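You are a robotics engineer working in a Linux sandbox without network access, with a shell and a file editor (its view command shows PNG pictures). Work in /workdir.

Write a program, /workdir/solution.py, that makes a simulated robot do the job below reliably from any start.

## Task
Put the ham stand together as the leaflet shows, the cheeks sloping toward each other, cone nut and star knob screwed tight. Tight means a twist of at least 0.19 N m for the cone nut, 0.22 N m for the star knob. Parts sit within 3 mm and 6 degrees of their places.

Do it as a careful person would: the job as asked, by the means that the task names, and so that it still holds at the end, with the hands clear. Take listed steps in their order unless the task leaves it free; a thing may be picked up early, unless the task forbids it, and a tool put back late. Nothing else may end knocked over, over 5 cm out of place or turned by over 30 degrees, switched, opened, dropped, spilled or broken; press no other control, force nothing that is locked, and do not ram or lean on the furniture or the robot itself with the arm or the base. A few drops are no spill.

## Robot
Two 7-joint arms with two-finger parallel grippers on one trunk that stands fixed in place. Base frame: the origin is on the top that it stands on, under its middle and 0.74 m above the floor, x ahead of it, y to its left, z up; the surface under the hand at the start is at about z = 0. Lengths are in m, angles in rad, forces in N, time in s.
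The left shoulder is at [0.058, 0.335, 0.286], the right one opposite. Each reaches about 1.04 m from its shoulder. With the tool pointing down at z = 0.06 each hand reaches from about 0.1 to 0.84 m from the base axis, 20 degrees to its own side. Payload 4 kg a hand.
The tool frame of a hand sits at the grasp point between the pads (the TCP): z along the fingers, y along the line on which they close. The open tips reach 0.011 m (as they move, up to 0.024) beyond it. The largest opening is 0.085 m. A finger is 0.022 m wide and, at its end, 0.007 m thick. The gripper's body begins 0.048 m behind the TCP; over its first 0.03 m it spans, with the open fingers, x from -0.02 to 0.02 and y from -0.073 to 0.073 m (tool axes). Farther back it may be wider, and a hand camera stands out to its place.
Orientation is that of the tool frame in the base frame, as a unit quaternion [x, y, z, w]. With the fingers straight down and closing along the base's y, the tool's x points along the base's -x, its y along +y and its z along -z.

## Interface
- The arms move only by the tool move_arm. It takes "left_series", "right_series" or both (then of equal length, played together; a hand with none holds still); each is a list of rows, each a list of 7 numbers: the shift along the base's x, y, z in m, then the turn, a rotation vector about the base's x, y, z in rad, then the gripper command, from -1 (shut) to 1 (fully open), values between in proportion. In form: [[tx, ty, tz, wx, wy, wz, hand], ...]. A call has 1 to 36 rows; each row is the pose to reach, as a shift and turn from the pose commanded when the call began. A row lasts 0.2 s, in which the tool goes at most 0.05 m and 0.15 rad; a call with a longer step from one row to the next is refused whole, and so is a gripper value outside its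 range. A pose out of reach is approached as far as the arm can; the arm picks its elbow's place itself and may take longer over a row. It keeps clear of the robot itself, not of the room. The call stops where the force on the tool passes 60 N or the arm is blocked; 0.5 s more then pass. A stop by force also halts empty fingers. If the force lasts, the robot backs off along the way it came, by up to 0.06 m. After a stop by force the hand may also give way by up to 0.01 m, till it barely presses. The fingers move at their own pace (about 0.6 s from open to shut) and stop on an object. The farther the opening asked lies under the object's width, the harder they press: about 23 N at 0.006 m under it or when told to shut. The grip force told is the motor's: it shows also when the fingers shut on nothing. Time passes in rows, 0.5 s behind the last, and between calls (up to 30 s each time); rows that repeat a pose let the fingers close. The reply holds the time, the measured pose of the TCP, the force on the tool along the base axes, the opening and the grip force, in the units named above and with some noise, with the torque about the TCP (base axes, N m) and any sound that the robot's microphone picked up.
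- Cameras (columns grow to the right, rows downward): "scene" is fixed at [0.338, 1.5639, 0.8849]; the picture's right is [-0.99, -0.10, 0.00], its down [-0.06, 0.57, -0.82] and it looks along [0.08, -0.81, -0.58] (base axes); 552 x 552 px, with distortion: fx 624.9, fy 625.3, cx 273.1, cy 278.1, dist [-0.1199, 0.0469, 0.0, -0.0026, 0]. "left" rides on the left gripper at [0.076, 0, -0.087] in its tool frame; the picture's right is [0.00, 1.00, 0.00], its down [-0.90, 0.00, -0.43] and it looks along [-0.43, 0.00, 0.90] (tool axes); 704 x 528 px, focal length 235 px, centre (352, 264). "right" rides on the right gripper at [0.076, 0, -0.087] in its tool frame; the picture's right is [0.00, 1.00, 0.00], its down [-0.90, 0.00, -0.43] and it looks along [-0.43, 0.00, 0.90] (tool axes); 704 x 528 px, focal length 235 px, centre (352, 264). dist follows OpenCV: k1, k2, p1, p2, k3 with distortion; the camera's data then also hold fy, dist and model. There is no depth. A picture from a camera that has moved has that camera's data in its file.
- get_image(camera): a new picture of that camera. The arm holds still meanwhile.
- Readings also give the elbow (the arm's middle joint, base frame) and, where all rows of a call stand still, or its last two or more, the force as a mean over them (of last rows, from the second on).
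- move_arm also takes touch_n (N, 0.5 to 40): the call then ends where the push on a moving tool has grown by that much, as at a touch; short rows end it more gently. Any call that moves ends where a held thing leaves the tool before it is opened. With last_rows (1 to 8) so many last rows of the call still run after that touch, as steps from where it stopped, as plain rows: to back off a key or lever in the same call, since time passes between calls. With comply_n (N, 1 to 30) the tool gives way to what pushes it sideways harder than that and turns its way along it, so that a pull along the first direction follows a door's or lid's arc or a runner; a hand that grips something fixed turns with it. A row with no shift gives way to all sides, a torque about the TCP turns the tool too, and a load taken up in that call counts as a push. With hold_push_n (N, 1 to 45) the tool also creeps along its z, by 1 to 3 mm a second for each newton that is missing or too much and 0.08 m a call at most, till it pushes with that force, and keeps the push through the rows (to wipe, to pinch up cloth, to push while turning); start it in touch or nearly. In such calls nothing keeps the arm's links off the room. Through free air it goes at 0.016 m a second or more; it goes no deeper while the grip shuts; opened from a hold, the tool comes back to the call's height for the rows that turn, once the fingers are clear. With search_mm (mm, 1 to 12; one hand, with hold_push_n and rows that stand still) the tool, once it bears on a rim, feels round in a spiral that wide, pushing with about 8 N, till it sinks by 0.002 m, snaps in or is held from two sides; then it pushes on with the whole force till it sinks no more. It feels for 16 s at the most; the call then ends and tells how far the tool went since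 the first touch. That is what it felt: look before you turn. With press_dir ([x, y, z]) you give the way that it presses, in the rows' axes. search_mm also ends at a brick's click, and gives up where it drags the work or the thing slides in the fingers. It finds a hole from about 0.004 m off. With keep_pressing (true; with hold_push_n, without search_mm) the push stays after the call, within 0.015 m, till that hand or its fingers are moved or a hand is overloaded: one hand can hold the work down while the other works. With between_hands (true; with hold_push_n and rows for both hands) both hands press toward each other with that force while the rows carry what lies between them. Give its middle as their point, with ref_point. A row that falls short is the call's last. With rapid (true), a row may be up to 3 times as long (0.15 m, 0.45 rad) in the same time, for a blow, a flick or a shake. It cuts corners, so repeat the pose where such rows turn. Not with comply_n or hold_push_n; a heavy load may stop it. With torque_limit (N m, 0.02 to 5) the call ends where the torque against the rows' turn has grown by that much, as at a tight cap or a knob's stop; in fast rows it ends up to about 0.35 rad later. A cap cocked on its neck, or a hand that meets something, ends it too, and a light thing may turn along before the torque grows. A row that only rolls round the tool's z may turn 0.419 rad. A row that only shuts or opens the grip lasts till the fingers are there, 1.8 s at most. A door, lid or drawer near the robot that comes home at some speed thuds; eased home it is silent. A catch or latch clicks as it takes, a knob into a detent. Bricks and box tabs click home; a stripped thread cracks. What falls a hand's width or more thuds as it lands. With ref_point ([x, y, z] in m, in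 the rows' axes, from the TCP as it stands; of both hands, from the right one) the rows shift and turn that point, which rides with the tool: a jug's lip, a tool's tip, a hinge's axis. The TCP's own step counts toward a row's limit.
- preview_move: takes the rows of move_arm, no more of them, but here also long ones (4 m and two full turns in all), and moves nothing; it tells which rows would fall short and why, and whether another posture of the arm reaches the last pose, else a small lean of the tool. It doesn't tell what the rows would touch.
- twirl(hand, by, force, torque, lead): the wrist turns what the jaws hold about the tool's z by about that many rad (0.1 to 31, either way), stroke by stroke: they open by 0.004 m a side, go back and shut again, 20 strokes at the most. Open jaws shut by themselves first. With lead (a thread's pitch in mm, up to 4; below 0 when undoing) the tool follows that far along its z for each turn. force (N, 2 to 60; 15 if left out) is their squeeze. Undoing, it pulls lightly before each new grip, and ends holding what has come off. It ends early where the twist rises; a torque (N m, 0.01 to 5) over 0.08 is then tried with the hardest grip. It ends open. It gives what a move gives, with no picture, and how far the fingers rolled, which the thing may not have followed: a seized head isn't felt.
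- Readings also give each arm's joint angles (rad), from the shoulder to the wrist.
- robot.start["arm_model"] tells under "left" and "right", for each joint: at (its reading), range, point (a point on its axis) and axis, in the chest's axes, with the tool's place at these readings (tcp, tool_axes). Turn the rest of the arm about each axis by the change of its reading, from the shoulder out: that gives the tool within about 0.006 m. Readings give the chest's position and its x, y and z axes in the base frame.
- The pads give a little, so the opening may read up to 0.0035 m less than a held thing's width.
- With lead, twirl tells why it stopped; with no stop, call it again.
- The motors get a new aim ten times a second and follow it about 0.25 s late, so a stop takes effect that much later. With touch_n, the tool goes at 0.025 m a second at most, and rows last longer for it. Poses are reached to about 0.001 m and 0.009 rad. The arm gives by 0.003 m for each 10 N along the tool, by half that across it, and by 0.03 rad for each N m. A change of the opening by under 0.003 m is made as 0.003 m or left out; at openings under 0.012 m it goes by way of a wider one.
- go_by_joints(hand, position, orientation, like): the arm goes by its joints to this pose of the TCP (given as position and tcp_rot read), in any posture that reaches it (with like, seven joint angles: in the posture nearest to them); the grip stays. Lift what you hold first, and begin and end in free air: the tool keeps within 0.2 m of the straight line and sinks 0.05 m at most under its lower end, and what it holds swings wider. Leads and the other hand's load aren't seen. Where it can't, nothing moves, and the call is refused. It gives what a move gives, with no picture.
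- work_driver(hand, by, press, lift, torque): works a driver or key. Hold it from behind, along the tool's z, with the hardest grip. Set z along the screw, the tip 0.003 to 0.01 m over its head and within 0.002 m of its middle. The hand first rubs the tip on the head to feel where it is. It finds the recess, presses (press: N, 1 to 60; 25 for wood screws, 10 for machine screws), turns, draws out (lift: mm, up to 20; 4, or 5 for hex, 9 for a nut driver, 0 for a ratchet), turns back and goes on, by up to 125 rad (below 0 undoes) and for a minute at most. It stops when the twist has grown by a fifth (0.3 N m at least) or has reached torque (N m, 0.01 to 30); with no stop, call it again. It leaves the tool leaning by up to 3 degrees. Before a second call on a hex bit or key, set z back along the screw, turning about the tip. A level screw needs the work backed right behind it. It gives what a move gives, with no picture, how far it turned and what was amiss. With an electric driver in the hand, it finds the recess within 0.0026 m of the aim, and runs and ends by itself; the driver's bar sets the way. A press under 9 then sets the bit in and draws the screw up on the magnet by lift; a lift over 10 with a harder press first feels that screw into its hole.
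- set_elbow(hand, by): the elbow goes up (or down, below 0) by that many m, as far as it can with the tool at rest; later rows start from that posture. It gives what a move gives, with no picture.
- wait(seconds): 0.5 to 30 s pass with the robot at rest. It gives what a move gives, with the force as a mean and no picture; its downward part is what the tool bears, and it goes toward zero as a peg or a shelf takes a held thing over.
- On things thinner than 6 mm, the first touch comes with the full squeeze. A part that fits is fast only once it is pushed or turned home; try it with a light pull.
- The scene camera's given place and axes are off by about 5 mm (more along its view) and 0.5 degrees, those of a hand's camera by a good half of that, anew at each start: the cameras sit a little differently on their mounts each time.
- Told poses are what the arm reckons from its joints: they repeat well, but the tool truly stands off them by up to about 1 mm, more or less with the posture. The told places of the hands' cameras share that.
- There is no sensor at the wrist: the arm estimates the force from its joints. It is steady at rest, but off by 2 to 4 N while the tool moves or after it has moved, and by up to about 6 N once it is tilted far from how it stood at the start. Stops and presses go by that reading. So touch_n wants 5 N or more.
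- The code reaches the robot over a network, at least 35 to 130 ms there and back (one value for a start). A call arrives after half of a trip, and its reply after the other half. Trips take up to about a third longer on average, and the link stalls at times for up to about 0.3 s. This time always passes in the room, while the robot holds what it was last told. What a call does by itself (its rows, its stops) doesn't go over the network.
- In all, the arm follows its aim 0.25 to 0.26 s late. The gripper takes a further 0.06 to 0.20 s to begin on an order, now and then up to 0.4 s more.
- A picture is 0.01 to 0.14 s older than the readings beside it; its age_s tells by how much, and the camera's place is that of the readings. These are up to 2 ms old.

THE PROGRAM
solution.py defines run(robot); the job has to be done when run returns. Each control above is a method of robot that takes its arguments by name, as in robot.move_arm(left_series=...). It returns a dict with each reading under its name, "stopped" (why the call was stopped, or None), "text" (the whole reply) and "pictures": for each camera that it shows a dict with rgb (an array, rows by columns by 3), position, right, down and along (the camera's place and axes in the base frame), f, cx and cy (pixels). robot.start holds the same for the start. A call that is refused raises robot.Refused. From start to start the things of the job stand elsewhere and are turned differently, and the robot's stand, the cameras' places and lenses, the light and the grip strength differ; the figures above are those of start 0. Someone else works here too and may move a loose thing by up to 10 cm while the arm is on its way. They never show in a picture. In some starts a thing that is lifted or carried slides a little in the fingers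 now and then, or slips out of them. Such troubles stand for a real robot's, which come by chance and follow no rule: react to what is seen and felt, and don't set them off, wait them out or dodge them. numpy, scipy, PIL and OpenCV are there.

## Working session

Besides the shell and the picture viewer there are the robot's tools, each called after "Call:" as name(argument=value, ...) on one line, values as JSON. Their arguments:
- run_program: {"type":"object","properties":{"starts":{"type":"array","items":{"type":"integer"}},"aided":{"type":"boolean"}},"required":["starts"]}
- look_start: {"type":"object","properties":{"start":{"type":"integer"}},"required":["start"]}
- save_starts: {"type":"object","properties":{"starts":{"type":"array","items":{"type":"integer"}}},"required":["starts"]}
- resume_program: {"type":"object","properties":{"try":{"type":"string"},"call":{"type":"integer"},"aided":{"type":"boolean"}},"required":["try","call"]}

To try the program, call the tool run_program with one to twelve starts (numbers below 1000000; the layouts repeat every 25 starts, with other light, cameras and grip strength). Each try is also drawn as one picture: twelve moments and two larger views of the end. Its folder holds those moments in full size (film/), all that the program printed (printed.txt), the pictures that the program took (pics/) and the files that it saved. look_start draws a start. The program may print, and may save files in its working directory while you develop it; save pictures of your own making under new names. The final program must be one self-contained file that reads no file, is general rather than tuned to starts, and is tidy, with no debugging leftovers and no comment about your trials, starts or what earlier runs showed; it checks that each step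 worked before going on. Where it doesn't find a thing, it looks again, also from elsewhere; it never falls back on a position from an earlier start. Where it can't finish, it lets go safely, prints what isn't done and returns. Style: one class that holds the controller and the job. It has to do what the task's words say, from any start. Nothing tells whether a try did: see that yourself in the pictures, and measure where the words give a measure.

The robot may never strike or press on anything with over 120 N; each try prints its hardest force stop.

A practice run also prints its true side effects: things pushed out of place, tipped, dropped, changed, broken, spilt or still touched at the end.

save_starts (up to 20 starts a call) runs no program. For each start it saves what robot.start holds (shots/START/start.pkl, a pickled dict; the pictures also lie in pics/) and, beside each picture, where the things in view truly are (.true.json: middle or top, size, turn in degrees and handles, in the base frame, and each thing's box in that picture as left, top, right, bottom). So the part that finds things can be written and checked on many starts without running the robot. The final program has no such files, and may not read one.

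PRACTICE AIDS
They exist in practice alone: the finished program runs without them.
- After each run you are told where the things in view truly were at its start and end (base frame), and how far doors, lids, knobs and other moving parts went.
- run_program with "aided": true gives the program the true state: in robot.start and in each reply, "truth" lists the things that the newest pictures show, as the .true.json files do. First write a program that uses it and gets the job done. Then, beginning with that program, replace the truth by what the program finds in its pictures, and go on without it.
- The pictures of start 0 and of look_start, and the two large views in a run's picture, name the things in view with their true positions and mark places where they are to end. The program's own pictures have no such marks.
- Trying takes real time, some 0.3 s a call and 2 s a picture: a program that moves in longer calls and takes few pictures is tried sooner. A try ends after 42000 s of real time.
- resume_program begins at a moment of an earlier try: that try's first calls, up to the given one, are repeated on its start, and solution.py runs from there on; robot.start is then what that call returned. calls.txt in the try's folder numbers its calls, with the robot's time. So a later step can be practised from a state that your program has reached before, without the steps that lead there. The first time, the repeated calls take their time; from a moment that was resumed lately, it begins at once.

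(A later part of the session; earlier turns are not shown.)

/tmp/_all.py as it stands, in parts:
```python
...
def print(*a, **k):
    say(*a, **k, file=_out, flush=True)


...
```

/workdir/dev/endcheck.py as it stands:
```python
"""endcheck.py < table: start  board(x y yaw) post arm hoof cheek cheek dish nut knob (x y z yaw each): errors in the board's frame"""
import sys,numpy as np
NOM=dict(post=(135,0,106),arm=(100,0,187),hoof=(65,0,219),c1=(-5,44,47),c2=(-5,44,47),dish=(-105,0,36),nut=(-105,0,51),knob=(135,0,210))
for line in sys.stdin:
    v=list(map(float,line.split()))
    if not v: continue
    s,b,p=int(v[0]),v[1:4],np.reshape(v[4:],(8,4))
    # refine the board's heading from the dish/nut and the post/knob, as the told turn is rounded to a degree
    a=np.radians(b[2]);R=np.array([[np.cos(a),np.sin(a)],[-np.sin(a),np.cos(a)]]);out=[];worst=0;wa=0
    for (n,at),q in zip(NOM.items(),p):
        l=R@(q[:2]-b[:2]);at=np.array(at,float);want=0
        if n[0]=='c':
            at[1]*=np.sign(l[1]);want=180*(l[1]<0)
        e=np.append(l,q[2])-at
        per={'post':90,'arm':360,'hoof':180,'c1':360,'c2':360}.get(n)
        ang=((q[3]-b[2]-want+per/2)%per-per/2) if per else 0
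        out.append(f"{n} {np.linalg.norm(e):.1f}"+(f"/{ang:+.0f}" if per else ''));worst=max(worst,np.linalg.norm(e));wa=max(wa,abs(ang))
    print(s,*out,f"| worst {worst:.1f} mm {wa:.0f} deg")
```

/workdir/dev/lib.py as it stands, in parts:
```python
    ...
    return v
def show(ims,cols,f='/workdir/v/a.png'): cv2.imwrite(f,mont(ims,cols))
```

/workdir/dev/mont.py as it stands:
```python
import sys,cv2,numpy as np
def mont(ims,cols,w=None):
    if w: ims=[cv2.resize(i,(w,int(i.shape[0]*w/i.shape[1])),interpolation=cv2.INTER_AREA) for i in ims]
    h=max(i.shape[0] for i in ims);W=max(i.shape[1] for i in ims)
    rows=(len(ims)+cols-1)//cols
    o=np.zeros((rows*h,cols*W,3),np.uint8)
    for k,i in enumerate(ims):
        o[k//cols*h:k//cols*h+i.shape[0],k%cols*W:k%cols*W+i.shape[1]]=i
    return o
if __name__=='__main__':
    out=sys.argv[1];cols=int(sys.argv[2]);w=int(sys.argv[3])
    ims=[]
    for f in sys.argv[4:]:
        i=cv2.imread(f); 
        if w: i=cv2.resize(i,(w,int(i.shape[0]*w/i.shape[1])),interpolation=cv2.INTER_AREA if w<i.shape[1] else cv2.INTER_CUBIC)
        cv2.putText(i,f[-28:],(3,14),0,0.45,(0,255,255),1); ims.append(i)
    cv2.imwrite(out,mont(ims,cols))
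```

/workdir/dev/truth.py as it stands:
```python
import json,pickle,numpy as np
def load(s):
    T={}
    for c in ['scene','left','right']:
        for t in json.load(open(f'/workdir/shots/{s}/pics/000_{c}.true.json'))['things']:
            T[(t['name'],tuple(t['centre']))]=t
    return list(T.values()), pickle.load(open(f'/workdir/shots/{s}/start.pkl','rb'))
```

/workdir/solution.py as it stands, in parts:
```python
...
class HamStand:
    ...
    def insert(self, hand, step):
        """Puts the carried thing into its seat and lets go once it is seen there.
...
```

```bash
cd /workdir/dev; cmp ../solution.py solution_032.py && echo "solution = 032"
cat > end032.txt <<'E'
212 505 -325 133  412 -227 106 44  436 -254 187 132  459 -280 219 131  476 -359 47 133  540 -299 47 -47  577 -402 36 0  577 -402 51 0  413 -228 210 0
213 563 -358 -145  453 -436 106 35  482 -416 187 -146  511 -397 219 34  542 -319 47 35  593 -391 47 -145  649 -297 36 0  649 -298 51 0  453 -436 210 0
214 525 -358 -147  412 -432 106 -57  442 -413 187 -148  471 -395 219 32  506 -318 47 33  554 -392 47 -147  614 -301 36 0  613 -301 51 0  412 -432 210 0
215 553 -290 137  454 -197 106 137  480 -221 187 137  506 -244 219 137  527 -325 47 136  587 -261 47 -43  630 -361 36 0  630 -362 51 0  454 -197 210 0
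216 506 -130 42  606 -38 106 42  579 -61 187 42  554 -85 219 41  473 -101 47 42  532 -166 47 -138  428 -201 36 0  428 -201 51 0  605 -38 210 0
217 606 -301 150  489 -233 106 -30  519 -251 187 149  549 -268 219 -31  588 -341 47 150  633 -265 47 -31  697 -354 36 0  697 -354 51 0  489 -233 210 0
218 553 -212 135  458 -115 106 -45  482 -141 187 134  507 -166 219 136  587 -184 47 -46  525 -246 47 134  626 -287 36 0  626 -287 51 0  458 -115 210 0
219 444 -273 29  562 -206 106 -61  531 -223 187 28  500 -239 219 28  461 -314 47 -150  418 -237 47 30  352 -324 36 0  353 -325 51 0  562 -207 210 0
220 569 -372 56  646 -261 106 56  626 -290 187 55  606 -319 219 55  603 -401 47 -125  530 -351 47 55  510 -459 36 0  510 -459 51 0  646 -261 210 0
221 510 -265 -151  392 -330 106 29  423 -314 187 -152  454 -298 219 28  494 -224 47 29  536 -301 47 -151  602 -214 36 0  602 -214 51 0  392 -330 210 0
222 520 -335 45  616 -239 106 -45  590 -263 187 43  565 -287 219 43  485 -307 47 45  547 -369 47 -135  445 -409 36 0  445 -409 51 0  615 -239 210 0
223 514 -329 137  415 -236 106 -133  440 -260 187 136  465 -284 219 135  487 -364 47 137  547 -300 47 -43  591 -400 36 0  590 -401 51 0  415 -236 210 0
E
python3 endcheck.py < end032.txt; ls ../runs/032_start215/film; python3 - <<'E'
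import cv2,glob,sys
sys.path.insert(0,'.')
from mont import mont
ims=[]
for d in sorted(glob.glob('/workdir/runs/032_start*')):
    i=cv2.imread(d+'/film.png')
    f=sorted(glob.glob(d+'/film/*'))
    i=cv2.imread([x for x in f if x.endswith(('png','jpg'))][11]); cv2.putText(i,d[-3:],(5,25),0,.8,(0,255,255),2); ims.append(i)
print(ims[0].shape)
import os
if os.path.exists('/workdir/v/a.png'): os.remove('/workdir/v/a.png')
cv2.imwrite('/workdir/v/a.png',mont(ims,4,440))
E
```

```text
solution = 032
212 post 1.2/+1 arm 2.3/-1 hoof 3.0/-2 c1 0.4/+0 c2 0.7/+0 dish 0.4 nut 0.4 knob 1.7 | worst 3.0 mm 2 deg
213 post 0.8/+0 arm 1.1/-1 hoof 2.1/-1 c1 0.2/+0 c2 0.7/+0 dish 0.8 nut 0.2 knob 0.8 | worst 2.1 mm 1 deg
214 post 0.5/+0 arm 1.0/-1 hoof 1.7/-1 c1 0.9/+0 c2 0.9/+0 dish 1.0 nut 0.2 knob 0.5 | worst 1.7 mm 1 deg
215 post 1.0/+0 arm 0.8/+0 hoof 1.8/+0 c1 0.7/-1 c2 0.4/+0 dish 0.6 nut 0.4 knob 1.0 | worst 1.8 mm 1 deg
216 post 1.7/+0 arm 2.5/+0 hoof 1.5/-1 c1 0.4/+0 c2 0.3/+0 dish 0.7 nut 0.7 knob 2.1 | worst 2.5 mm 1 deg
217 post 0.5/+0 arm 0.4/-1 hoof 0.9/-1 c1 0.7/+0 c2 0.8/-1 dish 0.5 nut 0.5 knob 0.5 | worst 0.9 mm 1 deg
218 post 1.6/+0 arm 0.4/-1 hoof 0.1/+1 c1 0.8/-1 c2 0.8/-1 dish 1.5 nut 1.5 knob 1.6 | worst 1.6 mm 1 deg
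219 post 1.6/+0 arm 1.6/-1 hoof 2.6/-1 c1 0.1/+1 c2 0.3/+1 dish 0.2 nut 1.4 knob 0.6 | worst 2.6 mm 1 deg
220 post 1.8/+0 arm 1.4/-1 hoof 1.1/-1 c1 0.4/-1 c2 0.6/-1 dish 0.3 nut 0.3 knob 1.8 | worst 1.8 mm 1 deg
221 post 0.5/+0 arm 0.7/-1 hoof 1.7/-1 c1 1.0/+0 c2 0.3/+0 dish 0.2 nut 0.2 knob 0.5 | worst 1.7 mm 1 deg
222 post 0.8/+0 arm 1.5/-2 hoof 2.3/-2 c1 0.6/+0 c2 0.9/+0 dish 0.8 nut 0.8 knob 0.7 | worst 2.3 mm 2 deg
223 post 1.0/+0 arm 1.2/-1 hoof 1.6/-2 c1 0.9/+0 c2 0.7/+0 dish 0.6 nut 0.9 knob 1.0 | worst 1.6 mm 2 deg
00_0s.png
01_52s.png
02_116s.png
03_195s.png
04_306s.png
05_475s.png
06_715s.png
07_1008s.png
08_1250s.png
09_1541s.png
10_1805s.png
11_2148s.png
(400, 640, 3)
```

View /workdir/v/a.png

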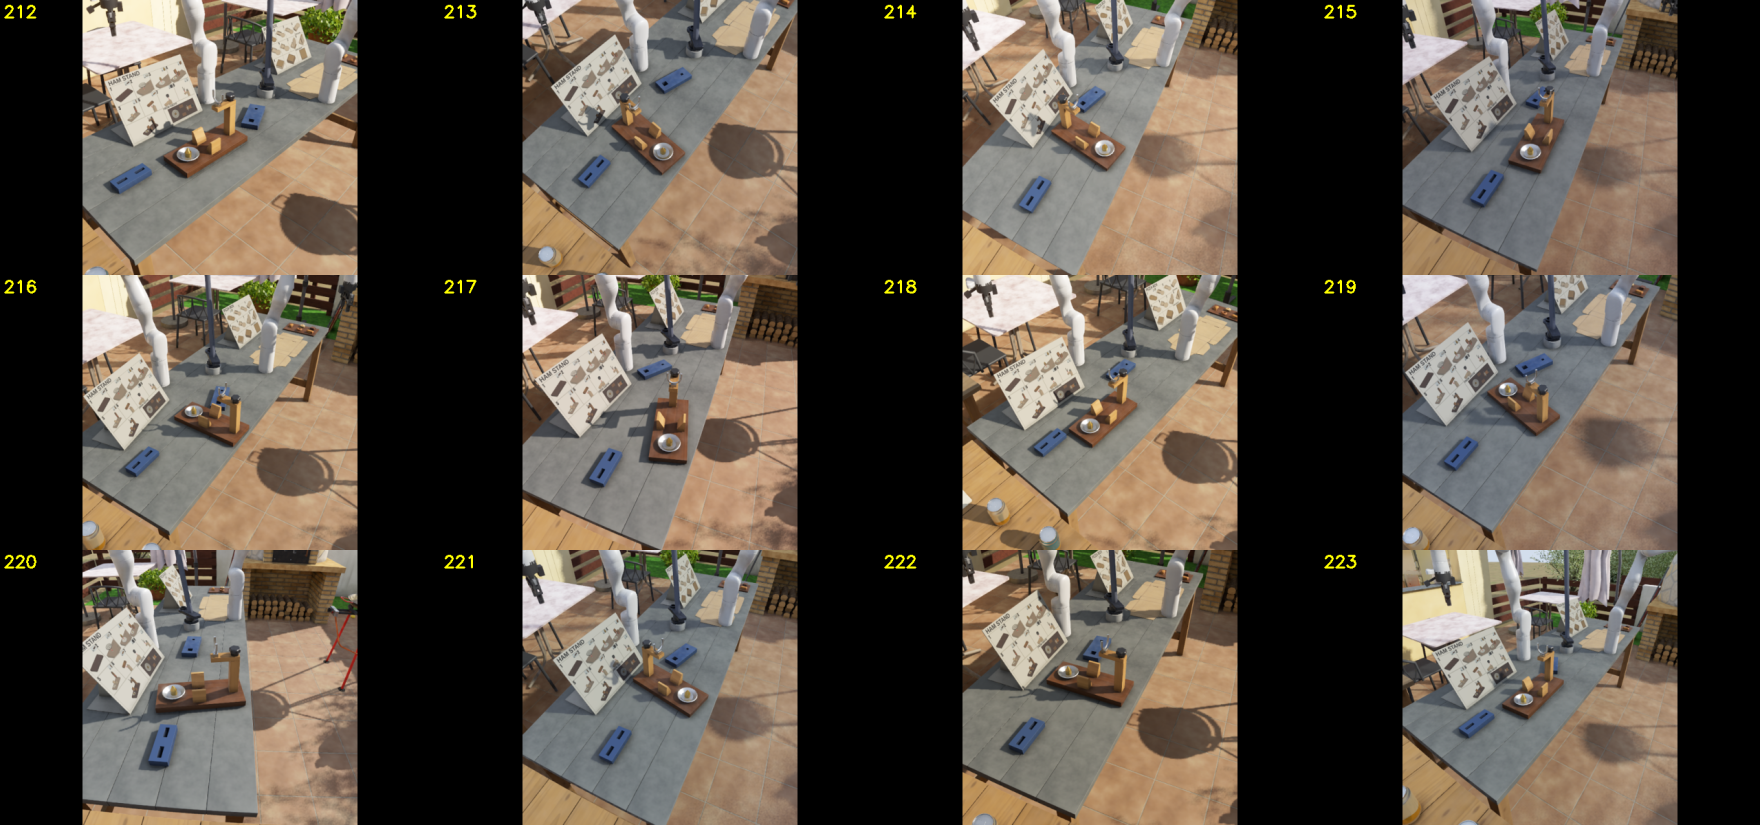

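```bash
cd /workdir/dev; cat > endfit.py <<'E'
"""endfit.py < table: as endcheck, but the board's frame is fitted to everything that sits directly in it"""
import sys,numpy as np
from scipy.optimize import least_squares
rows=[]
for line in sys.stdin:
    v=list(map(float,line.split()))
    if not v: continue
    s,b,p=int(v[0]),np.array(v[1:4]),np.reshape(v[4:],(8,4))
    def loc(f,q):
        a=np.radians(f[2]);return np.array([[np.cos(a),np.sin(a)],[-np.sin(a),np.cos(a)]])@(q[:2]-f[:2])
    def res(f):
        r=[*(loc(f,b)/.29),(f[2]-b[2])/.29,*((loc(f,p[6])-(-105,0))/.3),*((loc(f,p[5])-(-105,0))/.4),loc(f,p[0])[1]/.5]
        for c in p[3:5]: l=loc(f,c);r+=list((l-(-5,44*np.sign(l[1])))/.4)
        return r
    f=least_squares(res,b).x
    k,a,h=loc(f,p[7])-(135,0),loc(f,p[1])-(100,0),loc(f,p[2])-(65,0)
    rows.append((*k,*a,*h,(p[1,3]-f[2]+90)%180-90,(p[0,3]-f[2]+45)%90-45))
    print(s,'knob',k.round(1),'arm',a.round(1),'hoof',h.round(1),f'|{np.hypot(*h):.1f}| arm yaw {rows[-1][6]:.1f} post yaw {rows[-1][7]:.1f}')
print(np.mean(rows,0).round(2),np.std(rows,0).round(2))
E
cat end029.txt end032.txt | python3 endfit.py; python3 - <<'E'
import cv2,glob,os,sys
sys.path.insert(0,'.')
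from mont import mont
ims=[]
for s in (212,217,220):
    F=sorted(glob.glob(f'/workdir/runs/032_start{s}/pics/*.png'),key=lambda f:int(os.path.basename(f).split('_')[0]))
    ims+= [cv2.imread(F[-2]),cv2.imread(F[-1])]
os.remove('/workdir/v/a.png');cv2.imwrite('/workdir/v/a.png',mont(ims[::2]+ims[1::2],3,600))
E
```

```text
200 knob [ 0.  -0.5] arm [0.4 0.6] hoof [0.7 0.3] |0.8| arm yaw -0.6 post yaw 0.4
201 knob [-0.4  0.1] arm [-0.3  0.8] hoof [0.2 0.7] |0.7| arm yaw -1.3 post yaw 0.7
202 knob [-0.1 -0.5] arm [0.2 0.2] hoof [0.6 0.9] |1.1| arm yaw -1.0 post yaw -0.0
203 knob [ 0.6 -0.4] arm [1.  0.8] hoof [0.6 1.3] |1.4| arm yaw -1.8 post yaw 0.2
204 knob [ 0.6 -0.1] arm [0.  0.6] hoof [0.2 1.9] |1.9| arm yaw -1.0 post yaw 0.0
205 knob [0.1 0.7] arm [0.3 0.9] hoof [-0.2  1.9] |1.9| arm yaw -2.2 post yaw -0.2
206 knob [ 0.3 -0. ] arm [-0.1  0.8] hoof [1.  1.6] |1.9| arm yaw -1.0 post yaw -0.0
207 knob [0.3 0.8] arm [0.6 0.9] hoof [0.3 1.8] |1.8| arm yaw -1.4 post yaw 0.6
208 knob [ 0.4 -0.5] arm [0.2 1.3] hoof [0.8 2.5] |2.6| arm yaw -1.5 post yaw 0.5
209 knob [-0.2 -0.4] arm [-0.1  0.1] hoof [-0.1  0.5] |0.6| arm yaw -0.8 post yaw 0.2
210 knob [ 0.3 -0.3] arm [-0.2  0. ] hoof [0.7 0.6] |0.9| arm yaw -1.8 post yaw 0.2
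211 knob [-0.2 -0.3] arm [0.1 1.4] hoof [0.5 1.6] |1.7| arm yaw -1.3 post yaw -0.3
212 knob [-1.1  0.3] arm [-0.8  1.3] hoof [-0.5  2.4] |2.4| arm yaw -1.2 post yaw 0.8
213 knob [-0.   0.3] arm [-0.2  0.6] hoof [0.1 1.8] |1.8| arm yaw -1.2 post yaw -0.2
214 knob [0.4 0.3] arm [-0.1  0.7] hoof [0.7 1.4] |1.6| arm yaw -1.0 post yaw 0.0
215 knob [ 0.9 -0. ] arm [ 0.5 -0.3] hoof [ 0.8 -1.2] |1.5| arm yaw 0.1 post yaw 0.1
216 knob [0.3 1.3] arm [0.6 1.8] hoof [1.  0.9] |1.3| arm yaw -0.3 post yaw -0.3
217 knob [0.4 0.3] arm [0.4 0.8] hoof [1.  0.3] |1.0| arm yaw -0.8 post yaw 0.2
218 knob [ 0.4 -0.2] arm [0.  0.8] hoof [-0.3  0.5] |0.6| arm yaw -0.4 post yaw 0.6
219 knob [ 0.2 -0.5] arm [0.4 0.8] hoof [0.5 2.1] |2.2| arm yaw -1.4 post yaw -0.4
220 knob [ 0.1 -0.7] arm [-0.2 -0.5] hoof [-0.4 -0.4] |0.5| arm yaw -0.7 post yaw 0.3
221 knob [-0.  -0.2] arm [0.1 0.8] hoof [0.2 1.8] |1.8| arm yaw -0.9 post yaw 0.1
222 knob [0.2 0.7] arm [0.5 1.3] hoof [0.9 1.9] |2.1| arm yaw -1.9 post yaw 0.1
223 knob [ 0.5 -0.2] arm [0.8 0.2] hoof [1.2 0.6] |1.3| arm yaw -0.8 post yaw 0.2
[ 0.17 -0.    0.18  0.7   0.44  1.16 -1.09  0.16] [0.4  0.48 0.4  0.53 0.47 0.88 0.52 0.31]
```

View /workdir/v/a.png

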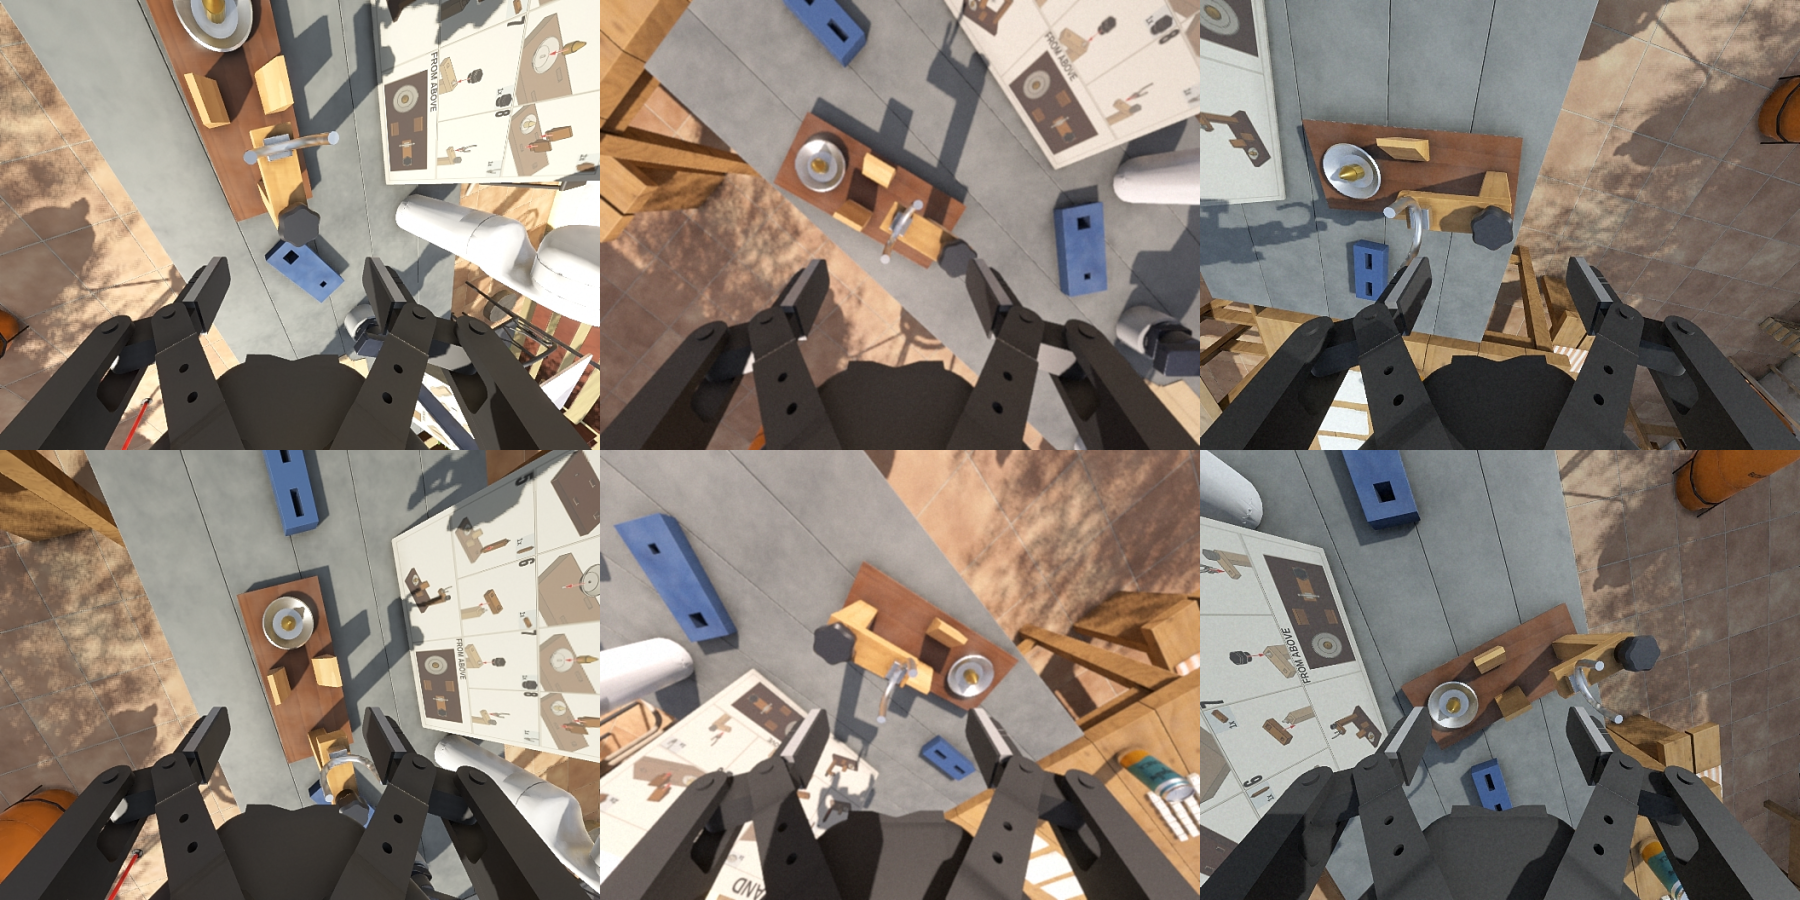

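```bash
cd /workdir; grep -n "TROUBLE\|FAILED\|=====\|plan \|\] move_arm\|go_by\|SOUND" runs/028_start190/log.txt | cut -c1-260 | head -60
```

```text
25:===== steel dish call 39 t 75.5
31:   plan steel dish right cost 2.10 direct True grip [54.9 0.0 28.4] z[-0.62  0.   -0.79] w0.0035 lean 38 0.0s
45:===== cone nut call 114 t 233.4
53:   plan cone nut right cost 7.60 direct False grip [16.6 0.0 20.0] z[-1.  0.  0.] w0.04 lean 15 6.3s
56:!! TROUBLE 137 RuntimeError: the way to the cone nut is blocked
68:   plan cone nut right cost 7.64 direct False grip [16.6 0.0 20.0] z[-1.  0.  0.] w0.04 lean 15 6.6s
77:   plan cone nut right cost 2.26 direct True grip [12.6 0.0 25.6] z[-0.71  0.   -0.71] w0.0265 lean 45 0.1s
107:===== first cheek call 281 t 734.9
112:   plan first cheek right cost 14.22 direct False grip [9.5 -12.9 72.2] z[-0.61 -0.31 -0.73] w0.017 lean 43 1.8s
123:   plan first cheek right cost 4.31 direct True grip [16.6 0.0 44.6] z[-0.71  0.   -0.71] w0.032 lean 45 1.8s
137:===== second cheek call 366 t 900.3
159:   plan second cheek left cost inf direct False grip [-0.4 -12.4 35.9] z[0.02 0.83 0.55] w0.076 lean 0 1.2s
160:   plan second cheek left cost inf direct False grip [-0.4 -12.4 35.9] z[0.02 0.83 0.55] w0.076 lean 0 1.2s
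161:   plan second cheek left cost inf direct False grip [-0.4 -12.4 35.9] z[0.02 0.83 0.55] w0.076 lean 0 1.2s
162:   plan second cheek left cost inf direct False grip [-0.4 -12.4 35.9] z[0.02 0.83 0.55] w0.076 lean 0 1.2s
164:!! TROUBLE 389 RuntimeError: no hand can get at the second cheek
180:   plan second cheek right cost 17.44 direct False grip [-1.3 -19.0 68.5] z[ 0.08  0.84 -0.54] w0.054 lean 57 2.7s
184:  [428] travel FAILED right [ 0.5311 -0.4998  0.0981] z[-0.076 -0.838 -0.54 ] yaw -95.13 [-0.122, 1.079, 0.108, 1.199, 1.382, 0.649, -2.004] slack 0.80
186:!! TROUBLE 428 RuntimeError: the way to a free spot is blocked
198:   plan second cheek right cost 0.00 direct True grip [0.0 -4.0 50.7] z[ 0.  0. -1.] w0.052000000000000005 lean 0 0.0s
215:===== post call 514 t 1174.6
220:   plan post right cost 0.28 direct True grip [-2.9 0.0 158.7] z[ 0.26  0.   -0.97] w0.036000000000000004 lean 15 0.0s
237:===== arm call 558 t 1254.5
242:   plan arm right cost 0.41 direct True grip [15.0 0.0 28.0] z[ 0.  0. -1.] w0.036000000000000004 lean 0 0.0s
256:===== star knob call 607 t 1343.5
261:   plan star knob right cost 0.00 direct True grip [0.0 0.0 29.8] z[ 0.  0. -1.] w0.038 lean 0 0.1s
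287:===== hoof rest call 686 t 1690.0
295:   plan hoof rest right cost 2.81 direct True grip [0.1 0.0 66.5] z[-0.26  0.   -0.97] w0.062 lean 15 0.0s
```

View /workdir/runs/032_start215/film.png

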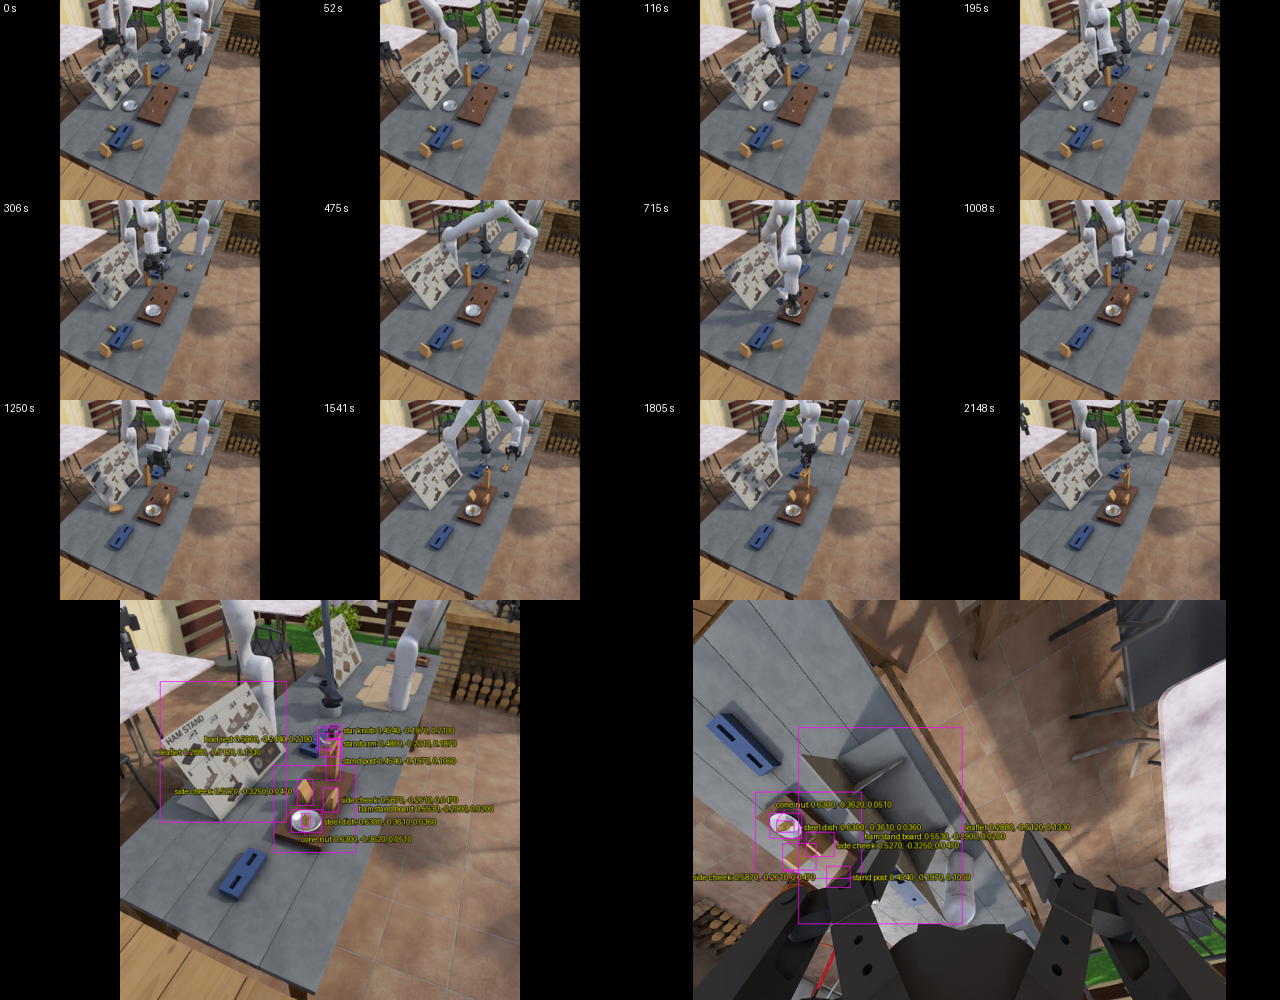

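```bash
cd /workdir; sed -n '45,56p;137,198p' runs/028_start190/log.txt | cut -c1-190; ls runs/028_start190/*.pkl | sed 's/.*\///' | tr '\n' ' '; cat dev/chain.py | head -40
```

```text
===== cone nut call 114 t 233.4
   locate cone nut 114
    regain cone nut merit 0.69 moved [0.4 0.5 -0.7] 2.0deg err [1.1 1.1 -1.5] tilt 88/90 dyaw 0 #34 1.5s
    seek cone nut v2 r0.12 merit 0.67 err [0.9 0.9 -1.3] tilt 90/90 dyaw 0 #35 1.2s
    regain cone nut merit 0.64 moved [0.2 0.4 -0.6] 0.6deg err [0.9 0.9 -1.4] tilt 89/90 dyaw 0 #36 0.5s
    seek cone nut v2 r0.12 tumbled merit 0.64 err [1.1 1.0 -1.6] tilt 88/90 dyaw 0 #37 0.5s
    track cone nut 0.76/1 moved [-0.7 0.4 0.0] [-0.8  1.4 -1. ] err [0.6 1.1 -0.8] tilt 90/90 dyaw 0 #38
   inspect cone nut False False [26.7 -251.5 -36.1] 90.0deg
   plan cone nut right cost 7.60 direct False grip [16.6 0.0 20.0] z[-1.  0.  0.] w0.04 lean 15 6.3s
    track cone nut 0.81/1 moved [0.0 0.3 -0.1] [ 0.  -0.  -0.7] err [0.7 1.2 -0.9] tilt 90/90 dyaw 0 #39
cone nut: the way to the cone nut is blocked; trying again
!! TROUBLE 137 RuntimeError: the way to the cone nut is blocked
===== second cheek call 366 t 900.3
   locate second cheek 366
    regain second cheek merit 0.00 moved [0.0 0.0 0.0] 0.0deg err [0.7 0.5 -0.2] tilt 0/0 dyaw 0 #84 0.5s
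    seek second cheek v2 r0.12 merit 0.36 err [31.6 127.9 -23.0] tilt 90/0 dyaw -14 <<<BAD #85 0.7s
    regain second cheek merit 0.00 moved [0.0 0.0 0.0] 0.0deg err [0.7 0.5 -0.2] tilt 0/0 dyaw 0 #86 0.2s
    seek second cheek v2 r0.12 tumbled merit 0.43 err [7.8 130.6 -20.9] tilt 112/0 dyaw -10 <<<BAD #87 0.7s
    regain second cheek merit 0.64 moved [0.1 0.5 -0.2] 1.3deg err [0.8 1.0 -0.5] tilt 1/0 dyaw 1 #88 0.9s
    seek second cheek v4 r0.19 merit 0.61 err [0.3 1.3 -0.3] tilt 0/0 dyaw 1 #89 1.1s
    regain second cheek merit 0.62 moved [-1.1 1.1 0.4] 0.9deg err [-0.3 1.6 0.2] tilt 1/0 dyaw 0 #90 0.6s
    seek second cheek v4 r0.19 tumbled merit 0.62 err [-32.6 -108.7 -8.8] tilt 65/0 dyaw 9 <<<BAD #91 3.0s
    regain second cheek merit 0.66 moved [-0.9 0.9 0.1] 0.4deg err [-0.2 1.4 -0.2] tilt 0/0 dyaw 0 #92 1.6s
    seek second cheek v6 r0.26 merit 0.65 err [-0.3 1.5 -0.1] tilt 0/0 dyaw 0 #93 1.8s
    regain second cheek merit 0.66 moved [-1.9 1.5 0.9] 1.1deg err [-1.1 2.0 0.6] tilt 1/0 dyaw 0 #94 0.8s
    seek second cheek v6 r0.26 tumbled merit 0.82 err [-51.8 -86.0 3.7] tilt 122/0 dyaw 14 <<<BAD #95 1.9s
    regain second cheek merit 0.68 moved [-1.3 1.1 0.3] 0.4deg err [-0.5 1.6 0.0] tilt 0/0 dyaw 0 #96 1.5s
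    seek second cheek v8 r0.33 merit 0.71 err [-3.3 -127.3 -12.8] tilt 90/0 dyaw 28 <<<BAD #97 4.7s
    regain second cheek merit 0.69 moved [-1.4 1.2 0.4] 0.5deg err [-0.7 1.7 0.1] tilt 1/0 dyaw 0 #98 1.6s
    seek second cheek v10 r0.40 merit 0.70 err [3.3 -155.7 -23.2] tilt 90/0 dyaw 8 <<<BAD #99 3.9s
    regain second cheek merit 0.68 moved [-2.4 1.9 1.3] 1.4deg err [-1.7 2.4 1.0] tilt 1/0 dyaw 0 #100 1.3s
    seek second cheek v10 r0.40 tumbled merit 0.86 err [-35.5 -106.9 -10.2] tilt 123/0 dyaw 13 <<<BAD #101 3.1s
    track second cheek 0.83/1 moved [-0.2 0.1 0.0] [ 0.  -0.   0.1] err [-35.6 -106.7 -10.1] tilt 123/0 dyaw 13 <<<BAD #102
   inspect second cheek False False [236.1 -461.5 -16.7] 139.6deg
   plan second cheek left cost inf direct False grip [-0.4 -12.4 35.9] z[0.02 0.83 0.55] w0.076 lean 0 1.2s
   plan second cheek left cost inf direct False grip [-0.4 -12.4 35.9] z[0.02 0.83 0.55] w0.076 lean 0 1.2s
   plan second cheek left cost inf direct False grip [-0.4 -12.4 35.9] z[0.02 0.83 0.55] w0.076 lean 0 1.2s
   plan second cheek left cost inf direct False grip [-0.4 -12.4 35.9] z[0.02 0.83 0.55] w0.076 lean 0 1.2s
second cheek: no hand can get at the second cheek; trying again
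!! TROUBLE 389 RuntimeError: no hand can get at the second cheek
   review 391
   locate board 398
    regain board merit 1.03 moved [-0.1 -0.3 0.1] 0.0deg err [0.5 1.0 0.4] tilt 0/0 dyaw -0 #103 1.2s
    track board 0.89/1 moved [0.0 0.0 0.0] [ 0. -0. -0.] err [0.5 1.0 0.4] tilt 0/0 dyaw -0 #104
   locate second cheek 406
    regain second cheek merit 0.00 moved [0.0 0.0 0.0] 0.0deg err [-35.6 -106.7 -10.1] tilt 123/0 dyaw 13 <<<BAD #105 0.5s
    seek second cheek v2 r0.12 merit 0.00 err [-47.0 -108.9 -27.3] tilt 118/0 dyaw -13 <<<BAD #106 0.1s
    regain second cheek merit 0.00 moved [0.0 0.0 0.0] 0.0deg err [-35.6 -106.7 -10.1] tilt 123/0 dyaw 13 <<<BAD #107 0.1s
    seek second cheek v2 r0.12 tumbled merit 0.00 err [-63.3 -118.5 -0.3] tilt 41/0 dyaw -4 <<<BAD #108 0.2s
    regain second cheek merit 0.18 moved [4.8 2.4 0.8] 3.1deg err [-30.8 -104.3 -9.4] tilt 122/0 dyaw 10 <<<BAD #109 0.4s
    seek second cheek v3 r0.19 merit 0.75 err [1.1 1.0 -0.3] tilt 0/0 dyaw 0 #110 0.5s
    regain second cheek merit 0.20 moved [6.8 0.4 0.5] 3.4deg err [-28.8 -106.4 -9.6] tilt 124/0 dyaw 10 <<<BAD #111 0.8s
    seek second cheek v5 r0.26 merit 0.89 err [0.9 1.0 -0.0] tilt 0/0 dyaw 0 #112 1.6s
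    track second cheek 0.85/1 moved [-0.1 0.0 -0.2] [ 0.1  0.2 -0. ] err [0.9 1.0 -0.2] tilt 0/0 dyaw 0 #113
   inspect second cheek False False [272.8 -353.5 -7.0] 101.7deg
   plan second cheek right cost 17.44 direct False grip [-1.3 -19.0 68.5] z[ 0.08  0.84 -0.54] w0.054 lean 57 2.7s
    track second cheek 0.88/1 moved [-0.4 -0.2 -0.0] [-0.  -0.  -0.3] err [0.5 0.7 -0.3] tilt 0/0 dyaw -0 #114
    inhand second cheek merit 0.93 moved [0.5 -0.3 1.1] 0.0deg err [0.4 0.3 -0.2] tilt 0/0 dyaw -0 #115 0.4s
   set_down 428
  [428] travel FAILED right [ 0.5311 -0.4998  0.0981] z[-0.076 -0.838 -0.54 ] yaw -95.13 [-0.122, 1.079, 0.108, 1.199, 1.382, 0.649, -2.004] slack 0.80
second cheek: the way to a free spot is blocked; trying again
!! TROUBLE 428 RuntimeError: the way to a free spot is blocked
    inhand second cheek merit 0.89 moved [-0.1 -0.3 -0.3] 0.2deg err [0.1 0.5 -0.7] tilt 0/0 dyaw -0 #116 0.4s
   set_down 430
    inhand second cheek merit 0.87 moved [-0.1 0.4 -0.1] 0.1deg err [-57.1 -260.0 22.0] tilt 0/0 dyaw 43 <<<BAD #117 0.5s
   review 437
   locate board 441
    regain board merit 1.07 moved [0.0 -0.0 -0.2] 0.0deg err [0.5 1.0 0.2] tilt 0/0 dyaw -0 #118 0.8s
    track board 0.91/1 moved [0.0 -0.0 0.0] [ 0. -0.  0.] err [0.5 1.0 0.2] tilt 0/0 dyaw -0 #119
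   locate second cheek 451
    regain second cheek merit 0.86 moved [0.4 0.5 -0.1] 0.2deg err [-56.4 -259.7 -8.7] tilt 0/0 dyaw 43 <<<BAD #120 1.0s
    track second cheek 0.77/1 moved [-0.1 -0.0 -0.0] [-0.   0.1  0.1] err [-56.5 -259.6 -8.3] tilt 0/0 dyaw 43 <<<BAD #121
   inspect second cheek False False [3.4 -196.1 -6.8] 137.2deg
   plan second cheek right cost 0.00 direct True grip [0.0 -4.0 50.7] z[ 0.  0. -1.] w0.052000000000000005 lean 0 0.0s
fits.pkl pics.pkl s114.pkl s152.pkl s182.pkl s233.pkl s265.pkl s281.pkl s315.pkl s349.pkl s366.pkl s39.pkl s406.pkl s451.pkl s497.pkl s514.pkl s544.pkl s558.pkl s594.pkl s607.pkl s644.pkl s672.pkl s686.pkl s719.pkl s95.pkl """chain.py LAYOUT...: can every part be brought to its seat from each of its rests, on free spots?"""
from lib import *
from truth import load
def setup(n):
    T,s=load(n)
    class R: start=dict(s,truth=T)
    j=Dev(R);j.from_truth();j.unseen=[];rng=np.random.default_rng(0);out=[]
    for k,name in (('knob','star knob'),('hoof','hoof rest')): j.things.setdefault(name,Record(name=name,kind=KINDS[k],place=pose((.3,.05+.1*(k=='hoof'),0))))
    j.working=j.nearer_hand(j.things['board'].place[:3,3]);o=HANDS[j.working=='left']
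    t=from_polar(j.shoulders[o],np.array([[1.3 if o=='left' else -1.3,.42,.42,0,0,0]]))[0]
    j.state.update({o+'_position':t[:3,3],o+'_tcp_rot':Rotation.from_matrix(t[:3,:3]).as_quat(),o+'_elbow':posture(j.shoulders[o],t).elbow})
    return j
if __name__=='__main__':
  for n in map(int,sys.argv[1:]):
    j=setup(n);rng=np.random.default_rng(0);out=[]
    for step in STEPS:
        th=j.things[step.name];spots=j.free_spots(th)
        for i,rest in enumerate(step.kind.rests):
            th.place=pose(spots[rng.integers(3)],rng.uniform(0,7)*Z)@rest;p=HamStand.plan(j,th,step)
            if p.cost>15 or p.grip.cost>8: out.append(f"{step.name}/{i}:{p.cost:.0f}{'R'*bool(p.grip.cost>8)}")
        th.place=j.seat(step);j.built[step.name]=th
    say(n,*out,flush=True)
```

```bash
cd /workdir && cmp solution.py dev/solution_032.py && echo same && wc -l solution.py && python3 -m py_compile solution.py && echo compiles && grep -nE "open\(|np\.load|pickle|imwrite|truth|imread|np\.save" solution.py; grep -niE "\b(start [0-9]+|trial|run 0|debug|earlier run|layout)\b" solution.py; grep -n "^class \|^def " solution.py; grep -n "print(" solution.py; cat dev/end032.txt | head -30; cat dev/endfit.py; ls
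```

```text
same
1750 solution.py
compiles
19:def pose(position=(0, 0, 0), turn=(0, 0, 0)):
30:def spin(angle, axis=Z):
34:def inverse(frame):
38:def carry(frame, points):
43:def turn_between(first, second):
48:def dot(first, second):
52:def length(vectors):
56:def unit(vectors):
60:def apart(first, second):
65:def heading(vectors):
71:def box(x, y, z):
77:def ring(radius, z, count=24, x=0.0):
82:def lathe(*profile, count=24, x=0.0):
86:def ball(radius):
90:def window(x, y, z, wide, deep):
94:def hulls(solids):
100:def shape(solids, marks=()):
123:def fingertip(opening):
128:def grips(point, closing, width, angles, depths, cost=0.0, ahead=-Z, play=18):
140:def dish_grips():
157:def resting(model, down):
165:def outline_points(model):
171:def kind(name, model, colour, twins=(np.eye(4),), downs=(-Z,), holds=(), hearts=(), tenon=0, bulk=None):
182:def folds(count):
186:def middle_of(kind, place):
190:def lowest(kind, place):
194:def righted(place, up, point):
199:def upper_side(kind, place):
205:def laid_flat(kind, place):
214:def misfit(kind, place, seat):
221:def hexagon(radius, z):
226:def fork():
234:def dish_wall():
241:def prism(wide, profile):
309:def make_view(picture):
326:def eye_of(view):
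330:def project(view, local):
338:def sample(image, pixels):
343:def screened(points, eye, planes, skin=0.0):
353:def hidden(points, eye, screens):
363:def visible_edges(model, place, view, spacing=3.0):
384:def nearest_edges(view, pixels, normals, reach):
401:def edge_terms(model, place, view, reach):
418:def twist_map(frame):
424:def fit(model, place, views, freedom, pivot=None, reaches=(6, 4, 3, 2, 2, 2), calibrate=False):
477:def read_cues(view):
496:def rays_of(view, across, down):
500:def depth_map(view):
519:def aspects(name):
546:def probe(view, local):
553:def likeness(kind, places, views, blur, count=64, benefit=0.0):
585:def distinct(kind, places, scores, count):
597:def climb(kind, places, views, freedom, chance):
616:def variants(kind, places):
623:def settle(kind, places, views, freedom, pivot=None, known=()):
637:def on_table(spots, radius, views):
657:def posture(shoulder, tools):
677:def to_polar(shoulder, tool):
688:def from_polar(shoulder, polar):
696:def polar_span(change):
701:def polar_path(stations):
707:def detours(first, last, chance):
725:def paced(tools, step):
737:def straight(start, end, step=0.01):
747:def hand_balls(opening):
762:def hand_screens(opening):
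773:def limb_balls(shoulder, elbow, wrist):
781:def obstacle(frame, model):
788:def clearance(centres, radii, obstacles, far=0.05):
813:class HamStand:
1749:def run(robot):
1631:        print("The post may still lean in its socket.")
1730:                print(f"{step.name}: {trouble}; trying again")
1741:            print(f"Stopped: {trouble}")
1746:        print("Not done: " + ", ".join(missing) if missing else "The ham stand is put together.")
212 505 -325 133  412 -227 106 44  436 -254 187 132  459 -280 219 131  476 -359 47 133  540 -299 47 -47  577 -402 36 0  577 -402 51 0  413 -228 210 0
213 563 -358 -145  453 -436 106 35  482 -416 187 -146  511 -397 219 34  542 -319 47 35  593 -391 47 -145  649 -297 36 0  649 -298 51 0  453 -436 210 0
214 525 -358 -147  412 -432 106 -57  442 -413 187 -148  471 -395 219 32  506 -318 47 33  554 -392 47 -147  614 -301 36 0  613 -301 51 0  412 -432 210 0
215 553 -290 137  454 -197 106 137  480 -221 187 137  506 -244 219 137  527 -325 47 136  587 -261 47 -43  630 -361 36 0  630 -362 51 0  454 -197 210 0
216 506 -130 42  606 -38 106 42  579 -61 187 42  554 -85 219 41  473 -101 47 42  532 -166 47 -138  428 -201 36 0  428 -201 51 0  605 -38 210 0
217 606 -301 150  489 -233 106 -30  519 -251 187 149  549 -268 219 -31  588 -341 47 150  633 -265 47 -31  697 -354 36 0  697 -354 51 0  489 -233 210 0
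218 553 -212 135  458 -115 106 -45  482 -141 187 134  507 -166 219 136  587 -184 47 -46  525 -246 47 134  626 -287 36 0  626 -287 51 0  458 -115 210 0
219 444 -273 29  562 -206 106 -61  531 -223 187 28  500 -239 219 28  461 -314 47 -150  418 -237 47 30  352 -324 36 0  353 -325 51 0  562 -207 210 0
220 569 -372 56  646 -261 106 56  626 -290 187 55  606 -319 219 55  603 -401 47 -125  530 -351 47 55  510 -459 36 0  510 -459 51 0  646 -261 210 0
221 510 -265 -151  392 -330 106 29  423 -314 187 -152  454 -298 219 28  494 -224 47 29  536 -301 47 -151  602 -214 36 0  602 -214 51 0  392 -330 210 0
222 520 -335 45  616 -239 106 -45  590 -263 187 43  565 -287 219 43  485 -307 47 45  547 -369 47 -135  445 -409 36 0  445 -409 51 0  615 -239 210 0
223 514 -329 137  415 -236 106 -133  440 -260 187 136  465 -284 219 135  487 -364 47 137  547 -300 47 -43  591 -400 36 0  590 -401 51 0  415 -236 210 0
"""endfit.py < table: as endcheck, but the board's frame is fitted to everything that sits directly in it"""
import sys,numpy as np
from scipy.optimize import least_squares
rows=[]
for line in sys.stdin:
    v=list(map(float,line.split()))
    if not v: continue
    s,b,p=int(v[0]),np.array(v[1:4]),np.reshape(v[4:],(8,4))
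    def loc(f,q):
        a=np.radians(f[2]);return np.array([[np.cos(a),np.sin(a)],[-np.sin(a),np.cos(a)]])@(q[:2]-f[:2])
    def res(f):
        r=[*(loc(f,b)/.29),(f[2]-b[2])/.29,*((loc(f,p[6])-(-105,0))/.3),*((loc(f,p[5])-(-105,0))/.4),loc(f,p[0])[1]/.5]
        for c in p[3:5]: l=loc(f,c);r+=list((l-(-5,44*np.sign(l[1])))/.4)
        return r
    f=least_squares(res,b).x
    k,a,h=loc(f,p[7])-(135,0),loc(f,p[1])-(100,0),loc(f,p[2])-(65,0)
    rows.append((*k,*a,*h,(p[1,3]-f[2]+90)%180-90,(p[0,3]-f[2]+45)%90-45))
    print(s,'knob',k.round(1),'arm',a.round(1),'hoof',h.round(1),f'|{np.hypot(*h):.1f}| arm yaw {rows[-1][6]:.1f} post yaw {rows[-1][7]:.1f}')
print(np.mean(rows,0).round(2),np.std(rows,0).round(2))
__pycache__
dev
pics
runs
shots
solution.py
start0
v
```

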